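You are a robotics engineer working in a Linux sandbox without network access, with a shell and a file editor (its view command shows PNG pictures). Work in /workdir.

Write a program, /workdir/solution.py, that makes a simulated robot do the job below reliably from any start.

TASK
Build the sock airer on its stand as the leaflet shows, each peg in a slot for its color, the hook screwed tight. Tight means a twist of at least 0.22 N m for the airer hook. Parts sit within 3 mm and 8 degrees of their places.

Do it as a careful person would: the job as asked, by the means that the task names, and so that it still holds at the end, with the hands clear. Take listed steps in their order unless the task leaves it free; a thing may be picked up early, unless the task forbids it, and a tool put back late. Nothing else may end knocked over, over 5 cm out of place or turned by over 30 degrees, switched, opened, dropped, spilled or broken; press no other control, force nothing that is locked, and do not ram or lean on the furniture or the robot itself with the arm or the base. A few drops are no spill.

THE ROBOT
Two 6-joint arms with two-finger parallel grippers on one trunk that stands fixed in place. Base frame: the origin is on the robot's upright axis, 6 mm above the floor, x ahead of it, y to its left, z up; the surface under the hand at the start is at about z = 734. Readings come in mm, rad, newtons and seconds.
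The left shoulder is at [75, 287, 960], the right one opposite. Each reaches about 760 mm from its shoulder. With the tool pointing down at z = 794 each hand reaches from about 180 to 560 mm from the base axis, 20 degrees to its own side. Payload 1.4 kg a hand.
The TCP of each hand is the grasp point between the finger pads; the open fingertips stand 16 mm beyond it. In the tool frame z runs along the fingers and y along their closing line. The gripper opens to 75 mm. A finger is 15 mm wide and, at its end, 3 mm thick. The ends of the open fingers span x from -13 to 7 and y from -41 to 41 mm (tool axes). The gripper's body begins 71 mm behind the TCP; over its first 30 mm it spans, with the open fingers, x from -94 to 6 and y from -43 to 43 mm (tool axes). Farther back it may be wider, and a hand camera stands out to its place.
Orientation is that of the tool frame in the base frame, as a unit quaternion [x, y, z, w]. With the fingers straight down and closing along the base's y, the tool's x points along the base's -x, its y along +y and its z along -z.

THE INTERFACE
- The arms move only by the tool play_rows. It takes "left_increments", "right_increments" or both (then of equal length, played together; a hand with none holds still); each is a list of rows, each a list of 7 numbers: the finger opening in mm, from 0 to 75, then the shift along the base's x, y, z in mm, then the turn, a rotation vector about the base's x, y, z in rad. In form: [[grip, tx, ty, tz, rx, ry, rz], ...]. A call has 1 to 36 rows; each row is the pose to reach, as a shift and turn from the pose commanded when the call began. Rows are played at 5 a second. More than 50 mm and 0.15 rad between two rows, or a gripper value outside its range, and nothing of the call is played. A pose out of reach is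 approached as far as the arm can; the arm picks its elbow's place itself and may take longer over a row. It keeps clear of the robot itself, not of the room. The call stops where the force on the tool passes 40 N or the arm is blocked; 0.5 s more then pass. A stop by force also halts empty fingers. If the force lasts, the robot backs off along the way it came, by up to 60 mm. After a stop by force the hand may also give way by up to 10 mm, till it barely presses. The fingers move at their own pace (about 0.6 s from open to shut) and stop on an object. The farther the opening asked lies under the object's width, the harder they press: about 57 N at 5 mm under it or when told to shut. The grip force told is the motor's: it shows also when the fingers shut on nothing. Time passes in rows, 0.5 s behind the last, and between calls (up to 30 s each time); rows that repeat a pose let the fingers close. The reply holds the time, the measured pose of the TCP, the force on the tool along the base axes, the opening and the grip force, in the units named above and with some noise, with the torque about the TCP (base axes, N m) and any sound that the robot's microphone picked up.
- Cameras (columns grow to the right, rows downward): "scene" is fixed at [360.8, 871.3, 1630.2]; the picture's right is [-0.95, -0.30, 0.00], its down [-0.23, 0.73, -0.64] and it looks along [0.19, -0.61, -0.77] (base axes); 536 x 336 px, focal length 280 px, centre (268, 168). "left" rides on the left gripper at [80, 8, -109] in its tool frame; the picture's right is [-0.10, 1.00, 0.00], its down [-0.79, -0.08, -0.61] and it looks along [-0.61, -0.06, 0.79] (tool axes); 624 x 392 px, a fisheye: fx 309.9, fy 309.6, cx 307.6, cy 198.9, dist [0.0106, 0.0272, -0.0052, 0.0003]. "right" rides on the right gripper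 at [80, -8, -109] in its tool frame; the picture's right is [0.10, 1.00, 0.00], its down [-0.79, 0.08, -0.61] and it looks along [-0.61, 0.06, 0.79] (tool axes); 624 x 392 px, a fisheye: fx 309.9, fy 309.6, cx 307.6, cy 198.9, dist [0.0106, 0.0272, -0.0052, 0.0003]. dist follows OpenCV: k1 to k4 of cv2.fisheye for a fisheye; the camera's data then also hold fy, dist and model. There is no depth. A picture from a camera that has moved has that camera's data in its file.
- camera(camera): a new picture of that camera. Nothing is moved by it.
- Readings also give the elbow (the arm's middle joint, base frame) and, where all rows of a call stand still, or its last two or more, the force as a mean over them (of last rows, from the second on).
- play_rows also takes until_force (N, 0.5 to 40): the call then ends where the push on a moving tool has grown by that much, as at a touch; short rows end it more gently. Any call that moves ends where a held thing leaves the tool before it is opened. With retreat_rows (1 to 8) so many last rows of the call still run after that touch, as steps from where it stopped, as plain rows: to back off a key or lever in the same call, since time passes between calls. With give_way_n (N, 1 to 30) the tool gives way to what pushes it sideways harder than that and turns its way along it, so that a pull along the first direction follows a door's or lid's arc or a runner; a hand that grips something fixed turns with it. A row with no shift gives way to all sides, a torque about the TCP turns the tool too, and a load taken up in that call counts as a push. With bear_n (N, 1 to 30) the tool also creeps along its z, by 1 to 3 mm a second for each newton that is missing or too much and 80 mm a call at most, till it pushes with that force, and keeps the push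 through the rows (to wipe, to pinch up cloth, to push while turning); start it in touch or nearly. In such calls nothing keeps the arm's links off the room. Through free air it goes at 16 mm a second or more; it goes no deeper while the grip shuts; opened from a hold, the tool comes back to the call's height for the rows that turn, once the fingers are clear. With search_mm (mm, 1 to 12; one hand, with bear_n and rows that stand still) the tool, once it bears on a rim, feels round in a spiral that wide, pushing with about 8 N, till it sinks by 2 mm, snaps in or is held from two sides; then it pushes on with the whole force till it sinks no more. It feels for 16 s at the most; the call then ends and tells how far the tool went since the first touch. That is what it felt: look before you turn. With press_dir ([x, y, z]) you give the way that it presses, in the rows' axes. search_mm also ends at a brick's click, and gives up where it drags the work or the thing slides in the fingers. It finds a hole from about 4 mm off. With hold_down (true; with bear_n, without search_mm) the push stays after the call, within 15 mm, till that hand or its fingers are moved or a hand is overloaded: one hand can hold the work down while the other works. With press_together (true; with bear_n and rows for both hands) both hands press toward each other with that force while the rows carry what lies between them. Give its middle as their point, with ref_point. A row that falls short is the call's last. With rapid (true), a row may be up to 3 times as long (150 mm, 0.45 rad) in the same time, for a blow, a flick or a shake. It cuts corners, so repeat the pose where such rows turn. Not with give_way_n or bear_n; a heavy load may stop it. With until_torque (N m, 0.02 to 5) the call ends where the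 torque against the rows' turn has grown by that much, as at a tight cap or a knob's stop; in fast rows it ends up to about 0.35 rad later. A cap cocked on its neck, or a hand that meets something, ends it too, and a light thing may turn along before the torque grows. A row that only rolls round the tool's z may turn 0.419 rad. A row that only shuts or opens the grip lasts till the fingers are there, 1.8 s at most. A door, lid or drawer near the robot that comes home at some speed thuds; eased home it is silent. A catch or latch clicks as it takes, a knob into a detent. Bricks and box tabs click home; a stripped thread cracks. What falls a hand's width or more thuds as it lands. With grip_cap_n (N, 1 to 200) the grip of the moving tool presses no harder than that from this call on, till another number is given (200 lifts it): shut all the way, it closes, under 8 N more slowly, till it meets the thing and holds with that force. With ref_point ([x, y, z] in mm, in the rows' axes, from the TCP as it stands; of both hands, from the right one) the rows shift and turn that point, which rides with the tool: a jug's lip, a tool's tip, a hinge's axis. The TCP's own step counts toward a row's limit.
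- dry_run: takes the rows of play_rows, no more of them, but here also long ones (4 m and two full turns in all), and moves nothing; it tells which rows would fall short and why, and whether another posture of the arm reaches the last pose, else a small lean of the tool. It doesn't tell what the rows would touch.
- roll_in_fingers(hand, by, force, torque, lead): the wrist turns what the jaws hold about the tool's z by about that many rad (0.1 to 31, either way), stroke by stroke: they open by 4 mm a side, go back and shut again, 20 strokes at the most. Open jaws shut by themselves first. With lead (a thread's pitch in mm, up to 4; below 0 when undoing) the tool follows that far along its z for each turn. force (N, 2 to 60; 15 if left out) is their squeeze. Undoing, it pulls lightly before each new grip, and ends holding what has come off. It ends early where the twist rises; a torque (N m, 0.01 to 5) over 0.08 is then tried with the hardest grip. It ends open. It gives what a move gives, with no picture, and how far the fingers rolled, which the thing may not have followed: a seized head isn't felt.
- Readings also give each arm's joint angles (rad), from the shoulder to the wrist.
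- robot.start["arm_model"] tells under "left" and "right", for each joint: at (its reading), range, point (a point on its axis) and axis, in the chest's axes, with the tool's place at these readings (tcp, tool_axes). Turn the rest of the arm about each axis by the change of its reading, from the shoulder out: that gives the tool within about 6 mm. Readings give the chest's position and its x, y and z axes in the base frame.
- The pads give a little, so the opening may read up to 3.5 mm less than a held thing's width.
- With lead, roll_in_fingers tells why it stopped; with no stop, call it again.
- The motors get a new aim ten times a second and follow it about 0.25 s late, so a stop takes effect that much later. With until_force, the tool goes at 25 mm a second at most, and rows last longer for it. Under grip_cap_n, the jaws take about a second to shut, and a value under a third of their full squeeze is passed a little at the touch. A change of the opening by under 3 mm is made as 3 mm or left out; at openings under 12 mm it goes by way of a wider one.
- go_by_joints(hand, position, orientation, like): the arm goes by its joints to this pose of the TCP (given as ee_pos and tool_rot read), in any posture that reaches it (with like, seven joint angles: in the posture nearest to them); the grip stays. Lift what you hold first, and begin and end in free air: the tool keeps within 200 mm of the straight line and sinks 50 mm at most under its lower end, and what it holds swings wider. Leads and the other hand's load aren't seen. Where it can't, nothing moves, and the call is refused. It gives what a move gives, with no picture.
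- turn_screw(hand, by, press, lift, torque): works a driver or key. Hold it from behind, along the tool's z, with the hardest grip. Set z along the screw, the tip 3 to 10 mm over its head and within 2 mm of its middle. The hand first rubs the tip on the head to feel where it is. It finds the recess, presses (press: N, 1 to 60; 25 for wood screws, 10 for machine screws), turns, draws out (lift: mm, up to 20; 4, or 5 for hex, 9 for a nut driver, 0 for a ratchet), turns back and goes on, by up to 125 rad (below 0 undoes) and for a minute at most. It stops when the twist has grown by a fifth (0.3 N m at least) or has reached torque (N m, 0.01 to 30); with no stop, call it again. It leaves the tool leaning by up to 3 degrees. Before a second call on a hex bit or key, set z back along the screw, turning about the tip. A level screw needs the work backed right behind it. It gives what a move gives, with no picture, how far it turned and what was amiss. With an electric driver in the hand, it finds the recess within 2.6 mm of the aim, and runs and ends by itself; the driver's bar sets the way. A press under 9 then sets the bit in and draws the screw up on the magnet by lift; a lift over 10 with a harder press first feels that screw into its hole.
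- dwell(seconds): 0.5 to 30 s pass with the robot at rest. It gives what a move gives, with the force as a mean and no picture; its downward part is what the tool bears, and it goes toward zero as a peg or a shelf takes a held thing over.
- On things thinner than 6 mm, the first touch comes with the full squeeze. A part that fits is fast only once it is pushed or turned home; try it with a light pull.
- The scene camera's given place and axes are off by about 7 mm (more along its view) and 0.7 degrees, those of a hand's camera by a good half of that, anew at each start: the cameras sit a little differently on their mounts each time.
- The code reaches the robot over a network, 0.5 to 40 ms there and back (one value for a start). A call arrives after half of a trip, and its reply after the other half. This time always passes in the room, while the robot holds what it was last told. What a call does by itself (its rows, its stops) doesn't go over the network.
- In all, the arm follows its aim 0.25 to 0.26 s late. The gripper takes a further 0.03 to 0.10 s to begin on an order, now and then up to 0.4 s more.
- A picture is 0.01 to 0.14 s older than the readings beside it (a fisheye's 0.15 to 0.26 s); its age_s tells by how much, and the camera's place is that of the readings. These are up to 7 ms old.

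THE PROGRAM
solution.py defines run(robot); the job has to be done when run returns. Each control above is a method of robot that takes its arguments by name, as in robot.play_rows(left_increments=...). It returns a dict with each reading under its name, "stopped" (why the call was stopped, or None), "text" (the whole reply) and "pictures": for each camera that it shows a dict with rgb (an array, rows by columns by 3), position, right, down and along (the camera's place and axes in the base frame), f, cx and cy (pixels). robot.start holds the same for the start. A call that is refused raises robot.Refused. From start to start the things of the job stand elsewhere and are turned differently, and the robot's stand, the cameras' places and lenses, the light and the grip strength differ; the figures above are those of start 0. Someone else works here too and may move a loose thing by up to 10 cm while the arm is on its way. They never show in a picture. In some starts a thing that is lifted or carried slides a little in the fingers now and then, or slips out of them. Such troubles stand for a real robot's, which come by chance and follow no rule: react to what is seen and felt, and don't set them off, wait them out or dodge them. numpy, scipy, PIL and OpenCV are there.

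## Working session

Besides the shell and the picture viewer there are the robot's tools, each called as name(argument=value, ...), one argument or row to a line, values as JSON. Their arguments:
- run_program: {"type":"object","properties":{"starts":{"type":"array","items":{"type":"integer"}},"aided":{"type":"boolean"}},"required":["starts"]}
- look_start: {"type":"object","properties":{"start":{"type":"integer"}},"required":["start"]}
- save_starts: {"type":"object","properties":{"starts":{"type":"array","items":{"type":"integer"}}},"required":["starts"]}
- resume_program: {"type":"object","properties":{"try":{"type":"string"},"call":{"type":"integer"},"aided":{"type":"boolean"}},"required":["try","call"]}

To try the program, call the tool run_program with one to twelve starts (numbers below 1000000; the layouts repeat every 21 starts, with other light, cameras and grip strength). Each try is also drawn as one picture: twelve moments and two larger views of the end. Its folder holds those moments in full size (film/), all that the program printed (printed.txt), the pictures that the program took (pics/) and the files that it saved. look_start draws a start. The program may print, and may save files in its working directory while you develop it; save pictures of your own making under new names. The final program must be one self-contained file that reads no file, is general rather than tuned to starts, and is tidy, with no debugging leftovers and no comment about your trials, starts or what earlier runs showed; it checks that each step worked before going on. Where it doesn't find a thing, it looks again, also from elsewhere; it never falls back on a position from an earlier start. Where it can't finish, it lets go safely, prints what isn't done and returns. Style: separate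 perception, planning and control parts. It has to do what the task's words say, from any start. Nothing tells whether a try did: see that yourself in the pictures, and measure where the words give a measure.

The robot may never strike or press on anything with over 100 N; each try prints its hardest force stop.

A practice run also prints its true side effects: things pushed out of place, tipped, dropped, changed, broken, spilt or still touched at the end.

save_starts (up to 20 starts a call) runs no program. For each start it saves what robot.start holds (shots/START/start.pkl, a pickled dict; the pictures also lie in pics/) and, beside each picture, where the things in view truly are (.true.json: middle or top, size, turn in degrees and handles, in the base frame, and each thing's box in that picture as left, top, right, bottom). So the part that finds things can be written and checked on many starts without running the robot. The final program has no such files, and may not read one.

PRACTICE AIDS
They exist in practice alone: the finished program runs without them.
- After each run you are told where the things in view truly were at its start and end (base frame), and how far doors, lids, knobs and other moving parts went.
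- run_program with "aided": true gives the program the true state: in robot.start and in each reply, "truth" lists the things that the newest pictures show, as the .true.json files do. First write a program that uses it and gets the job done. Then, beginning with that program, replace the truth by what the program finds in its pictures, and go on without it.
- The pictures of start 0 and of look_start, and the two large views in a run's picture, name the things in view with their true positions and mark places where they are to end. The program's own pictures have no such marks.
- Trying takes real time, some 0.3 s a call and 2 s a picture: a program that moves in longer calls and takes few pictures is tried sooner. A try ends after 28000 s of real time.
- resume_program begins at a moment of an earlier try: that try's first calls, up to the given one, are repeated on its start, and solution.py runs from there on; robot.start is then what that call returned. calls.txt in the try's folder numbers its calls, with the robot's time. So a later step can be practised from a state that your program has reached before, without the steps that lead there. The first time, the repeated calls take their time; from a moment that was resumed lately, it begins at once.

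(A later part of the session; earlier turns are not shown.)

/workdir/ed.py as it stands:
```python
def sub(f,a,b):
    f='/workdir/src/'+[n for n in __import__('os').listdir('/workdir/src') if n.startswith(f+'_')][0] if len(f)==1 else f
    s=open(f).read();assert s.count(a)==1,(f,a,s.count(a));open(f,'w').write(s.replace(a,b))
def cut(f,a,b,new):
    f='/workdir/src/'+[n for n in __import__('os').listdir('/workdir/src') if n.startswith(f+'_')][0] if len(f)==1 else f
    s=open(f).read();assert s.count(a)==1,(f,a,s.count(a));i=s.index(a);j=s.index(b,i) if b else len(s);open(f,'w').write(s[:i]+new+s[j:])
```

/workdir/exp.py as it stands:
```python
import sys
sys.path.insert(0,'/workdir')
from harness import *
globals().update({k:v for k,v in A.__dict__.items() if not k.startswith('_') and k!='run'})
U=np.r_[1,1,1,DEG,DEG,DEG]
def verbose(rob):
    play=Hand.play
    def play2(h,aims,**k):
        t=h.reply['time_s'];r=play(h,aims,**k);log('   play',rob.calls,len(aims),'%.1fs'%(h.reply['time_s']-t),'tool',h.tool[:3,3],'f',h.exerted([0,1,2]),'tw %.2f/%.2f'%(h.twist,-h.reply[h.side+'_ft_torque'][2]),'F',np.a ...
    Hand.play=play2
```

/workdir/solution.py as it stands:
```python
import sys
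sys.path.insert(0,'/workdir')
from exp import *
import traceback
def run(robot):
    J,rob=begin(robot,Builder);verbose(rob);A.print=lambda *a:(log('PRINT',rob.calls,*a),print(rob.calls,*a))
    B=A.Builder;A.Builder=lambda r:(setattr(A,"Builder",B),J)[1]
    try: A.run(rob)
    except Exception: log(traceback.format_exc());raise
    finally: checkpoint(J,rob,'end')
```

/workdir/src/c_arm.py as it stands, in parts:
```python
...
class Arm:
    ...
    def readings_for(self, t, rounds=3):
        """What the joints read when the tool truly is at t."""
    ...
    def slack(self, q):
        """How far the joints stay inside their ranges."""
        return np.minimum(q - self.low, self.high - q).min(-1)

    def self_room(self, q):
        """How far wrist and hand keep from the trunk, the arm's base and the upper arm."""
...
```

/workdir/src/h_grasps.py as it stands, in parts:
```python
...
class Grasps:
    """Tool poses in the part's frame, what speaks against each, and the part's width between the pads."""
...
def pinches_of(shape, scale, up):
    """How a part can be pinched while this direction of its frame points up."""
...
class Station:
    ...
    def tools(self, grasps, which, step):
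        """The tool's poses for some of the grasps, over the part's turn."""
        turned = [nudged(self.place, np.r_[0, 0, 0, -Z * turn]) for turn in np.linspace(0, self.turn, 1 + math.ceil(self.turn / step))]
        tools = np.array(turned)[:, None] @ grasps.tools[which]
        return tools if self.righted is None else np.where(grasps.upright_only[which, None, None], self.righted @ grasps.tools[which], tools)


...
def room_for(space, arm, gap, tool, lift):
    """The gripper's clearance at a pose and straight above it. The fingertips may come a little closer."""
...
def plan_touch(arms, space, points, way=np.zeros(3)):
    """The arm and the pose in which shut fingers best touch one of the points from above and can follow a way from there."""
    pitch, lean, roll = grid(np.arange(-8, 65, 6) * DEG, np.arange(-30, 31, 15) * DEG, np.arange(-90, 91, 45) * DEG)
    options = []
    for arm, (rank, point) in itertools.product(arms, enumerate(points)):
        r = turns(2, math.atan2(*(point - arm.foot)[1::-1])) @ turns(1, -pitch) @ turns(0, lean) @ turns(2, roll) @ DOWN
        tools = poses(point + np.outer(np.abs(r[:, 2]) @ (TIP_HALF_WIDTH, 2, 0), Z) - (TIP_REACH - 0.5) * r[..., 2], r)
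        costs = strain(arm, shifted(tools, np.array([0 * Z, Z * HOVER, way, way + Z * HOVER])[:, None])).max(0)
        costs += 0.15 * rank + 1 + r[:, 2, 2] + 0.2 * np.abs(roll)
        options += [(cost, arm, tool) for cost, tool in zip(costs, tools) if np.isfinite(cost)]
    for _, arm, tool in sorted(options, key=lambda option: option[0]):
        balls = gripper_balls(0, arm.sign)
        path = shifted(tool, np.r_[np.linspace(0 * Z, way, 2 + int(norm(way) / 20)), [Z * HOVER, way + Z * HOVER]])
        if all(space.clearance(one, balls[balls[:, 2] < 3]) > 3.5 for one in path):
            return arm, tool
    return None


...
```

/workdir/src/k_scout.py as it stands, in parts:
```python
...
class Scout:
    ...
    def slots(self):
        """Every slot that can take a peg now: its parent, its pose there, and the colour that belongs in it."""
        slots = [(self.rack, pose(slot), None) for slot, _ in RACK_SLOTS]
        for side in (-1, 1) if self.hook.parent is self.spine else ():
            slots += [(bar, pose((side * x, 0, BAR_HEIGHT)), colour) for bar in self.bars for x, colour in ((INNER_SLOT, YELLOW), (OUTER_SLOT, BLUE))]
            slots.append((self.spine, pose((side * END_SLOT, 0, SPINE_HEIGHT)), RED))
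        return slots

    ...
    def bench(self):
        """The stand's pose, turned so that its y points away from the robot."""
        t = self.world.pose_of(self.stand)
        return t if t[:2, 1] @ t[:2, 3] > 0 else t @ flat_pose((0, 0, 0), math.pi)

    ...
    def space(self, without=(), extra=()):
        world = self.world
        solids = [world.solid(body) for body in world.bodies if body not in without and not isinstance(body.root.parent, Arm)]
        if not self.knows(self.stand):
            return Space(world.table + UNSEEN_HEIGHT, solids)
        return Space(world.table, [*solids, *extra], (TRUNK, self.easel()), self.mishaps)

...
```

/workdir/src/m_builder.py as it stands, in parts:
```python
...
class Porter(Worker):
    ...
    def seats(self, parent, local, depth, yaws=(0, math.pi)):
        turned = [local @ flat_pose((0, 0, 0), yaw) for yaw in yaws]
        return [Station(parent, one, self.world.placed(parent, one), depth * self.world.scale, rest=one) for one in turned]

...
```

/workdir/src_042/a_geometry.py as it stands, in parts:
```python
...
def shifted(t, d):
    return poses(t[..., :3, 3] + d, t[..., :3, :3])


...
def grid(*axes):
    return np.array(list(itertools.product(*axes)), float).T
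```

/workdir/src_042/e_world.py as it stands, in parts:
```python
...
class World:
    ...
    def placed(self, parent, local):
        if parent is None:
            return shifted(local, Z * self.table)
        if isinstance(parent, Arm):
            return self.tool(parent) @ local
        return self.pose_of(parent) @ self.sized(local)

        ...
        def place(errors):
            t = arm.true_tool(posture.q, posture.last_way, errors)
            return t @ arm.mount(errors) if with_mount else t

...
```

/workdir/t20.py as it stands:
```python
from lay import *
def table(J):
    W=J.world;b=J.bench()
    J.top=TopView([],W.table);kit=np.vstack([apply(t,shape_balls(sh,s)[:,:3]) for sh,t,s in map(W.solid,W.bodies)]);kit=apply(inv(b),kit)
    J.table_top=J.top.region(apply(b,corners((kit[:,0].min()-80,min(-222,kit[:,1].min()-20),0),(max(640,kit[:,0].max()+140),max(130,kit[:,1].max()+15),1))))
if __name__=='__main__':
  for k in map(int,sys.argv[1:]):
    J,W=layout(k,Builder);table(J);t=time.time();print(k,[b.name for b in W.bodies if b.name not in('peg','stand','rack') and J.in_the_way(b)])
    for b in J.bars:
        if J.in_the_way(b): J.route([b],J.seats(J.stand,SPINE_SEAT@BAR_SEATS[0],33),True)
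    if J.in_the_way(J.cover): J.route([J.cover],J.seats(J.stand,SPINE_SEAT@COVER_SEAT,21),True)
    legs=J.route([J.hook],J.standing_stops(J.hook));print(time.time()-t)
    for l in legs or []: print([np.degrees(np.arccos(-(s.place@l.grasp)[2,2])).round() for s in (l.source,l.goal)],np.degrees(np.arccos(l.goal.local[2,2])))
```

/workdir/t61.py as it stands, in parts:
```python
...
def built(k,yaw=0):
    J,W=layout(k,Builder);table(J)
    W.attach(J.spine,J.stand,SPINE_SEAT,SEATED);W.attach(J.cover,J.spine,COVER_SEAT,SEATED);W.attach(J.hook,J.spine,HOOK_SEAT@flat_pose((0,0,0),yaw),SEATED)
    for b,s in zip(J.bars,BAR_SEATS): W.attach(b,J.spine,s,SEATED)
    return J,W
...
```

```bash
cd /workdir && cat > t64.py <<'E'
from t61 import *
J,W=built(3,3.);arms=list(J.hands);G=Grasps.of(pinches_of(PEGS[BLUE],W.scale,Z));a=arms[0]
for parent,slot,col in J.slots():
    p=(inv(J.bench())@W.placed(parent,slot))[:3,3]
    if not col or p[1]<90 or abs(p[0])>20: continue
    for st in J.seats(parent,slot,61):
      for g,w in zip(G.tools[::2],G.widths[::2]):
        t=st.place@g;q=a.readings_for(np.array([t,shifted(t,Z*83)]),1)
        if w<19 and a.slack(q[0])>-.1: print(round(np.degrees(np.arcsin(-t[2,0]))),np.degrees(q).round().tolist(),a.self_room(q).round(),room_for(J.space(),a,28,t,83).round())
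E
python3 t64.py
```

```text
60 [[-50.0, 5.0, 154.0, -39.0, 84.0, -3.0], [-50.0, -12.0, 144.0, -12.0, 84.0, -3.0]] [44. 75.] -21.0
52 [[-49.0, 4.0, 146.0, -22.0, 85.0, -4.0], [-49.0, -9.0, 135.0, 2.0, 85.0, -4.0]] [47. 93.] -5.0
44 [[-49.0, 6.0, 137.0, -7.0, 86.0, -4.0], [-49.0, -4.0, 126.0, 14.0, 86.0, -4.0]] [ 58. 113.] -3.0
36 [[-48.0, 10.0, 128.0, 7.0, 87.0, -4.0], [-48.0, 2.0, 116.0, 26.0, 87.0, -4.0]] [ 75. 135.] 1.0
28 [[-48.0, 15.0, 118.0, 19.0, 88.0, -4.0], [-48.0, 9.0, 106.0, 38.0, 88.0, -4.0]] [ 94. 157.] 1.0
20 [[-47.0, 21.0, 108.0, 32.0, 88.0, -4.0], [-47.0, 16.0, 95.0, 49.0, 88.0, -4.0]] [116. 152.] 0.0
12 [[-47.0, 28.0, 97.0, 43.0, 89.0, -4.0], [-47.0, 24.0, 83.0, 61.0, 89.0, -4.0]] [137. 139.] 5.0
4 [[-47.0, 36.0, 85.0, 55.0, 90.0, -4.0], [-47.0, 33.0, 71.0, 73.0, 90.0, -4.0]] [153. 117.] 5.0
-4 [[-47.0, 44.0, 72.0, 68.0, 90.0, -4.0], [-47.0, 43.0, 56.0, 86.0, 90.0, -4.0]] [130.  81.] 5.0
-12 [[-46.0, 54.0, 57.0, 81.0, 91.0, -4.0], [-46.0, 56.0, 34.0, 102.0, 91.0, -4.0]] [94. 37.] 5.0
64 [[-50.0, 7.0, 158.0, -49.0, 84.0, -3.0], [-50.0, -13.0, 149.0, -19.0, 84.0, -3.0]] [44. 67.] -23.0
56 [[-49.0, 4.0, 150.0, -30.0, 85.0, -4.0], [-49.0, -11.0, 140.0, -5.0, 85.0, -4.0]] [45. 83.] -10.0
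48 [[-49.0, 5.0, 142.0, -14.0, 86.0, -4.0], [-49.0, -6.0, 131.0, 8.0, 86.0, -4.0]] [ 52. 103.] -4.0
40 [[-48.0, 8.0, 133.0, -0.0, 86.0, -4.0], [-48.0, -1.0, 121.0, 20.0, 86.0, -4.0]] [ 66. 124.] -1.0
32 [[-48.0, 12.0, 123.0, 13.0, 87.0, -4.0], [-48.0, 5.0, 111.0, 32.0, 87.0, -4.0]] [ 84. 146.] 4.0
24 [[-48.0, 18.0, 113.0, 25.0, 88.0, -4.0], [-48.0, 12.0, 100.0, 44.0, 88.0, -4.0]] [105. 156.] -2.0
16 [[-47.0, 24.0, 102.0, 38.0, 89.0, -4.0], [-47.0, 20.0, 89.0, 55.0, 89.0, -4.0]] [126. 147.] 5.0
8 [[-47.0, 32.0, 91.0, 49.0, 89.0, -4.0], [-47.0, 28.0, 77.0, 67.0, 89.0, -4.0]] [148. 129.] 5.0
0 [[-47.0, 40.0, 79.0, 61.0, 90.0, -4.0], [-47.0, 37.0, 64.0, 79.0, 90.0, -4.0]] [143. 101.] 5.0
-8 [[-47.0, 49.0, 65.0, 74.0, 90.0, -4.0], [-47.0, 48.0, 47.0, 93.0, 90.0, -4.0]] [114.  60.] 5.0
-16 [[-46.0, 60.0, 47.0, 89.0, 91.0, -3.0], [-46.0, 68.0, 12.0, 116.0, 91.0, -3.0]] [71. 17.] 5.0
```

```bash
cd /workdir && python3 t46.py 3 | grep "route peg" | sed 's/array//g; s/  */ /g' | cut -c1-200
```

```text
route peg 1.1 [('left', '20', 'w16', ([-4.8, 0. , 20.1]), ([283.1, 546.8, 839.2]), 0.0)]
route peg 1.2 [('left', '20', 'w16', ([-4.8, 0. , 20.1]), ([215. , 620.3, 839.2]), 0.0)]
route peg 1.2 [('left', '16', 'w16', ([-3.7, 0. , 20.1]), ([351.2, 473.4, 839.3]), 0.0)]
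route peg 4.3 [('left', '0', 'w16', ([ 0., 0., 19.]), ([195. , 465.2, 873.6]), 3.1333333333333333)]
route peg 1.4 [('left', '4', 'w16', ([ 0.9, 0. , 19.4]), ([263.1, 391.7, 839.7]), 0.0)]
route peg 1.2 [('left', '20', 'w16', ([-4.8, 0. , 20.1]), ([126.9, 538.6, 839.5]), 0.0)]
route peg 1.2 [('left', '16', 'w16', ([-3.7, 0. , 20.1]), ([323.5, 584.3, 839.1]), 0.0)]
route peg 1.2 [('left', '20', 'w16', ([-4.8, 0. , 20.1]), ([391.6, 510.8, 839.1]), 0.0)]
route peg 1.2 [('left', '20', 'w16', ([-4.8, 0. , 20.1]), ([255.5, 657.7, 839. ]), 0.0)]
route peg 5.4 [('left', '16', 'w16', ([ 3.7, 0. , 20.1]), ([154.6, 427.8, 873.8]), 3.1333333333333333)]
route peg 3.3 [('left', '16', 'w16', ([ 3.7, 0. , 20.1]), ([222.7, 354.2, 839.8]), 0.0)]
route peg 2.6 [('left', '12', 'w16', ([-2.7, 0. , 19.9]), ([ 86.5, 501.1, 839.7]), 0.0)]
route peg 1.3 [('left', '16', 'w16', ([-3.7, 0. , 20.1]), ([339.8, 397.2, 827.5]), 0.0)]
route peg 1.3 [('left', '16', 'w16', ([-3.7, 0. , 20.1]), ([138.3, 614.7, 827.3]), 0.0)]
```

```bash
cd /workdir && cat > e.py <<'E'
from ed import *
sub('h','grid(np.arange(-8, 65, 6) * DEG, np.arange(-30, 31, 15)','grid(np.arange(-32, 65, 6) * DEG, np.arange(-30, 31, 15)')
sub('h','way + Z * HOVER])[:, None])).max(0)','way + Z * HOVER])[:, None]), 0.5).max(0)')
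E
python3 e.py; python3 t46.py 3 3 | head -1 | cut -c1-400; free -m | head -2; cat solution.py | head -3
```

```text
3 40s lho12_ lho36_ DRAGcr(0,-35)l DRAGcr(0,-35)l DRAGcr(0,-35)l lco32_ | lsp16 | lcr16 lcr0 lcr16 | lco24 | lho8T175 screw l12/191 | lpe20 lpe19 lpe16 lpe1^3.1Pl30 lpe4 lpe20 | lpe16 lpe20 lpe19 lpe16^3.1NOPRESS lpe17 lpe13 | lpe17 lpe17 | |
               total        used        free      shared  buff/cache   available
Mem:            3984         350        3423          13         448        3634
import sys
sys.path.insert(0,'/workdir')
from exp import *Traceback (most recent call last):
  File "/workdir/t46.py", line 33, in <module>
    print(k,'%.0fs'%(time.time()-t),*J.out,flush=True)
    ~~~~~^^^^^^^^^^^^^^^^^^^^^^^^^^^^^^^^^^^^^^^^^^^^^
BrokenPipeError: [Errno 32] Broken pipe
Exception ignored on flushing sys.stdout:
BrokenPipeError: [Errno 32] Broken pipe
```

View /workdir/shots/3/pics/000_scene.png

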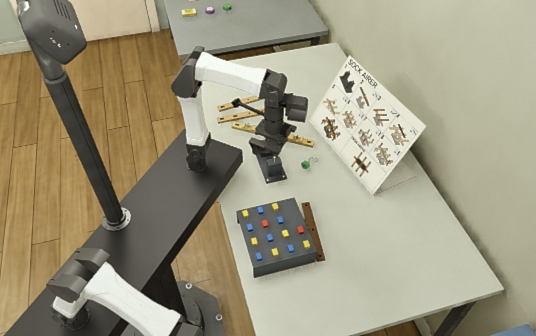

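```bash
cd /workdir && ls && cat solution.py && cat sol_full.py && wc -l src/*.py && cat dev.py && cat harness.py
```

```text
__pycache__
ba.pkl
ba.py
dbg.py
dev.py
drops.py
dry.sh
dry2.sh
e.py
ed.py
exp.py
geo.py
harness.py
kinfit.py
kinfit2.py
kinfit3.py
l2.sh
lay.py
lg.sh
lib0.py
meas.py
mont.py
ns.py
off.py
pics
runs
sfm.py
shots
sol_dev1.py
sol_full.py
sol_peg1.py
solution.py
src
src_034
src_037
src_040
src_042
src_v1
start0
t1.py
t10.py
t11.py
t12.py
t13.py
t14.py
t15.py
t16.py
t17.py
t18.py
t19.py
t2.py
t20.py
t21.py
t22.py
t23.py
t24.py
t25.py
t26.py
t27.py
t28.py
t29.py
t3.out
t3.py
t30.py
t31.py
t32.py
t33.py
t4.py
t40.py
t41.py
t42.py
t43.py
t44.py
t45.py
t46.py
t47.py
t48.py
t49.py
t5.py
t50.py
t51.py
t52.py
t53.py
t54.py
t55.py
t56.py
t57.py
t58.py
t59.py
t6.py
t60.py
t61.py
t62.py
t63.py
t64.py
t7.py
t8.py
t9.py
v
w0.pkl
import sys
sys.path.insert(0,'/workdir')
from exp import *
import traceback
def run(robot):
    J,rob=begin(robot,Builder);verbose(rob);A.print=lambda *a:(log('PRINT',rob.calls,*a),print(rob.calls,*a))
    B=A.Builder;A.Builder=lambda r:(setattr(A,"Builder",B),J)[1]
    try: A.run(rob)
    except Exception: log(traceback.format_exc());raise
    finally: checkpoint(J,rob,'end')
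import sys
sys.path.insert(0,'/workdir')
from exp import *
import traceback
def run(robot):
    J,rob=begin(robot,Builder);verbose(rob);A.print=lambda *a:(log('PRINT',rob.calls,*a),print(rob.calls,*a))
    B=A.Builder;A.Builder=lambda r:(setattr(A,"Builder",B),J)[1]
    try: A.run(rob)
    except Exception: log(traceback.format_exc());raise
    finally: checkpoint(J,rob,'end')
    99 src/a_geometry.py
   175 src/b_shapes.py
   212 src/c_arm.py
   186 src/d_pictures.py
   326 src/e_world.py
   323 src/f_detect.py
   129 src/g_space.py
   266 src/h_grasps.py
   226 src/j_control.py
   359 src/k_scout.py
   288 src/l_worker.py
   343 src/m_builder.py
  2932 total
import glob,pickle,time,sys
def build(parts='abcdefghijklm'):
    return '\n\n'.join(open(f).read().rstrip()+'\n' for f in sorted(glob.glob('/workdir/src/*.py')) if f.split('/')[-1][0] in parts)
"""development only"""
import sys,os,time,pickle,io,types,glob
os.environ['OMP_NUM_THREADS']='1';os.environ['OPENBLAS_NUM_THREADS']='1'
import numpy as np,cv2
np.set_printoptions(precision=1,suppress=True,linewidth=200)
A=types.ModuleType('airer');sys.modules['airer']=A
for f in sorted(glob.glob('/workdir/src/*.py')): exec(compile(open(f).read(),f,'exec'),A.__dict__)
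SH={'BAR':A.BAR,'SPINE':A.SPINE,'COVER':A.COVER,'STAND':A.STAND,'RACK':A.RACK,'HOOK':A.HOOK,**{'P%d'%k:v for k,v in A.PEGS.items()}}
class Rob:
    def __init__(s,robot,calls=0): s.truth=None;s.r=robot;s.start=robot.start;s.Refused=robot.Refused;s.calls=calls;s.last=robot.start
    def __getattr__(s,n):
        def f(**k):
            s.calls+=1;r=getattr(s.r,n)(**k)
            if n!='camera': s.last=r
            if n=='camera': s.pic=r['pictures'][k['camera']];s.truth=r.get('truth')
            extra=[l for l in r['text'].split('\n') if not l.startswith(('time_s','left_','right_','chest')) and l.strip() and 'joints allow' not in l and not l.startswith('stops so far')]
            if n!='camera' and (r.get('stopped') or extra): log('  call',s.calls,n,r.get('stopped'),' | '.join(extra)[:300])
            return r
        return f
LOG=open('log.txt','a') if os.getcwd()!='/workdir' else sys.stdout
def log(*a): print(*a,file=LOG,flush=True)
def dump(obj,path,light=False):
    class P(pickle.Pickler):
        def persistent_id(s,o):
            if isinstance(o,A.Shape): return [k for k,v in SH.items() if v is o][0]
            if isinstance(o,Rob): return 'robot'
            if light and isinstance(o,A.TopView): return 'none'
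    P(open(path,'wb')).dump(obj)
def load(path,robot=None):
    class U(pickle.Unpickler):
        def persistent_load(s,k): return robot if k=='robot' else SH.get(k)
    return U(open(path,'rb')).load()
def overlay(W,view,rgb,zoom=2):
    im=cv2.resize(rgb[...,::-1],None,fx=zoom,fy=zoom,interpolation=cv2.INTER_CUBIC);c=W.camera(view);sol={b:W.solid(b) for b in W.bodies}
    for b in W.bodies:
        e=view.picture.predict_edges(c,sol[b],sol.values());s=view.support.get(b)
        col=(0,0,255) if s is None or not s.good else (255,0,255) if isinstance(b.parent,A.Arm) else (0,160,0)
        for p in e.pixel: cv2.circle(im,tuple((((p+0.5)*zoom-0.5)*8).astype(int)),9,col,-1,cv2.LINE_AA,3)
    return im
NAMES={'spine':'airer spine','cross bar':'cross bar','cover strip':'cover strip','peg':'peg','hook':'hook','stand':'stand'}
def versus(W,truth):
    if isinstance(truth,dict): truth=truth.get('things',[])
    out=[];pegs=[]
    for b in W.bodies:
        c=A.apply(W.pose_of(b),W.scale*(b.shape.low+b.shape.high)/2)
        T=[t for t in truth if NAMES.get(b.name,'?') in t['name'] and 'centre' in t]
        if not T: continue
        t=min(T,key=lambda t:A.norm(c-t['centre']));d=c-t['centre']
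        if A.norm(d)>25: continue
        if b.name=='peg' and b.parent is not None and getattr(b.parent,'name','')=='rack': pegs.append(d);continue
        out.append('%s%s%s'%(b.name[:5],'*' if isinstance(b.parent,A.Arm) else '',d))
    return ' '.join(out)+(' rackpegs%s'%np.mean(pegs,0) if pegs else '')
def install(job,rob):
    os.makedirs('dbg',exist_ok=True);look=A.Scout.look;observe=A.Scout.observe;state={}
    def look2(J,h):
        v=look(J,h);W=J.world
        if J.top is not None: dump((W,v.arm,v.posture,dict(rob.pic,truth=rob.truth)),'dbg/%04d.pkl'%rob.calls);state['before']={b:A.inv(W.camera(v))@W.pose_of(b) for b in W.bodies}
        return v
    def observe2(J,h,*bodies,**k):
        r=observe(J,h,*bodies,**k);W=J.world;v=h.view;before=state['before']
        cv2.imwrite('dbg/%04d.jpg'%rob.calls,overlay(W,v,rob.pic['rgb']),[1,88])
        log('  look',rob.calls,v.arm.side[0],'' if r else 'BAD','%.2f'%A.Support.pooled(v.support.values()).share,' '.join('%s%s:%d/%.2f/%d/%.2f d%.1f'%(b.name[:5],'*' if isinstance(b.parent,A.Arm) else '',s.count,s.share,s.cross_count,s.cross_share,A.norm(A.difference(A.inv(W.camera(v))@W.pose_of(b),before[b])[:3])) for b,s in v.support.items() if b in W.bodies and (b in bodies or isinstance(b.parent,A.Arm) or (not s.good and s.count>25 and b.name!='peg'))))
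        if rob.truth: log('    truth',versus(W,rob.truth))
        return r
    A.Scout.look=look2;A.Scout.observe=observe2
A.note=log
def checkpoint(job,rob,name):
    dump((job,rob.calls),'ck_%s.pkl'%name);log('checkpoint',name,'call',rob.calls,'cpu %.0f'%time.process_time())
def begin(robot,cls,ck=None):
    rob=Rob(robot)
    if ck: job,rob.calls=load(ck,rob)
    else: job=cls(rob)
    install(job,rob);return job,rob
```

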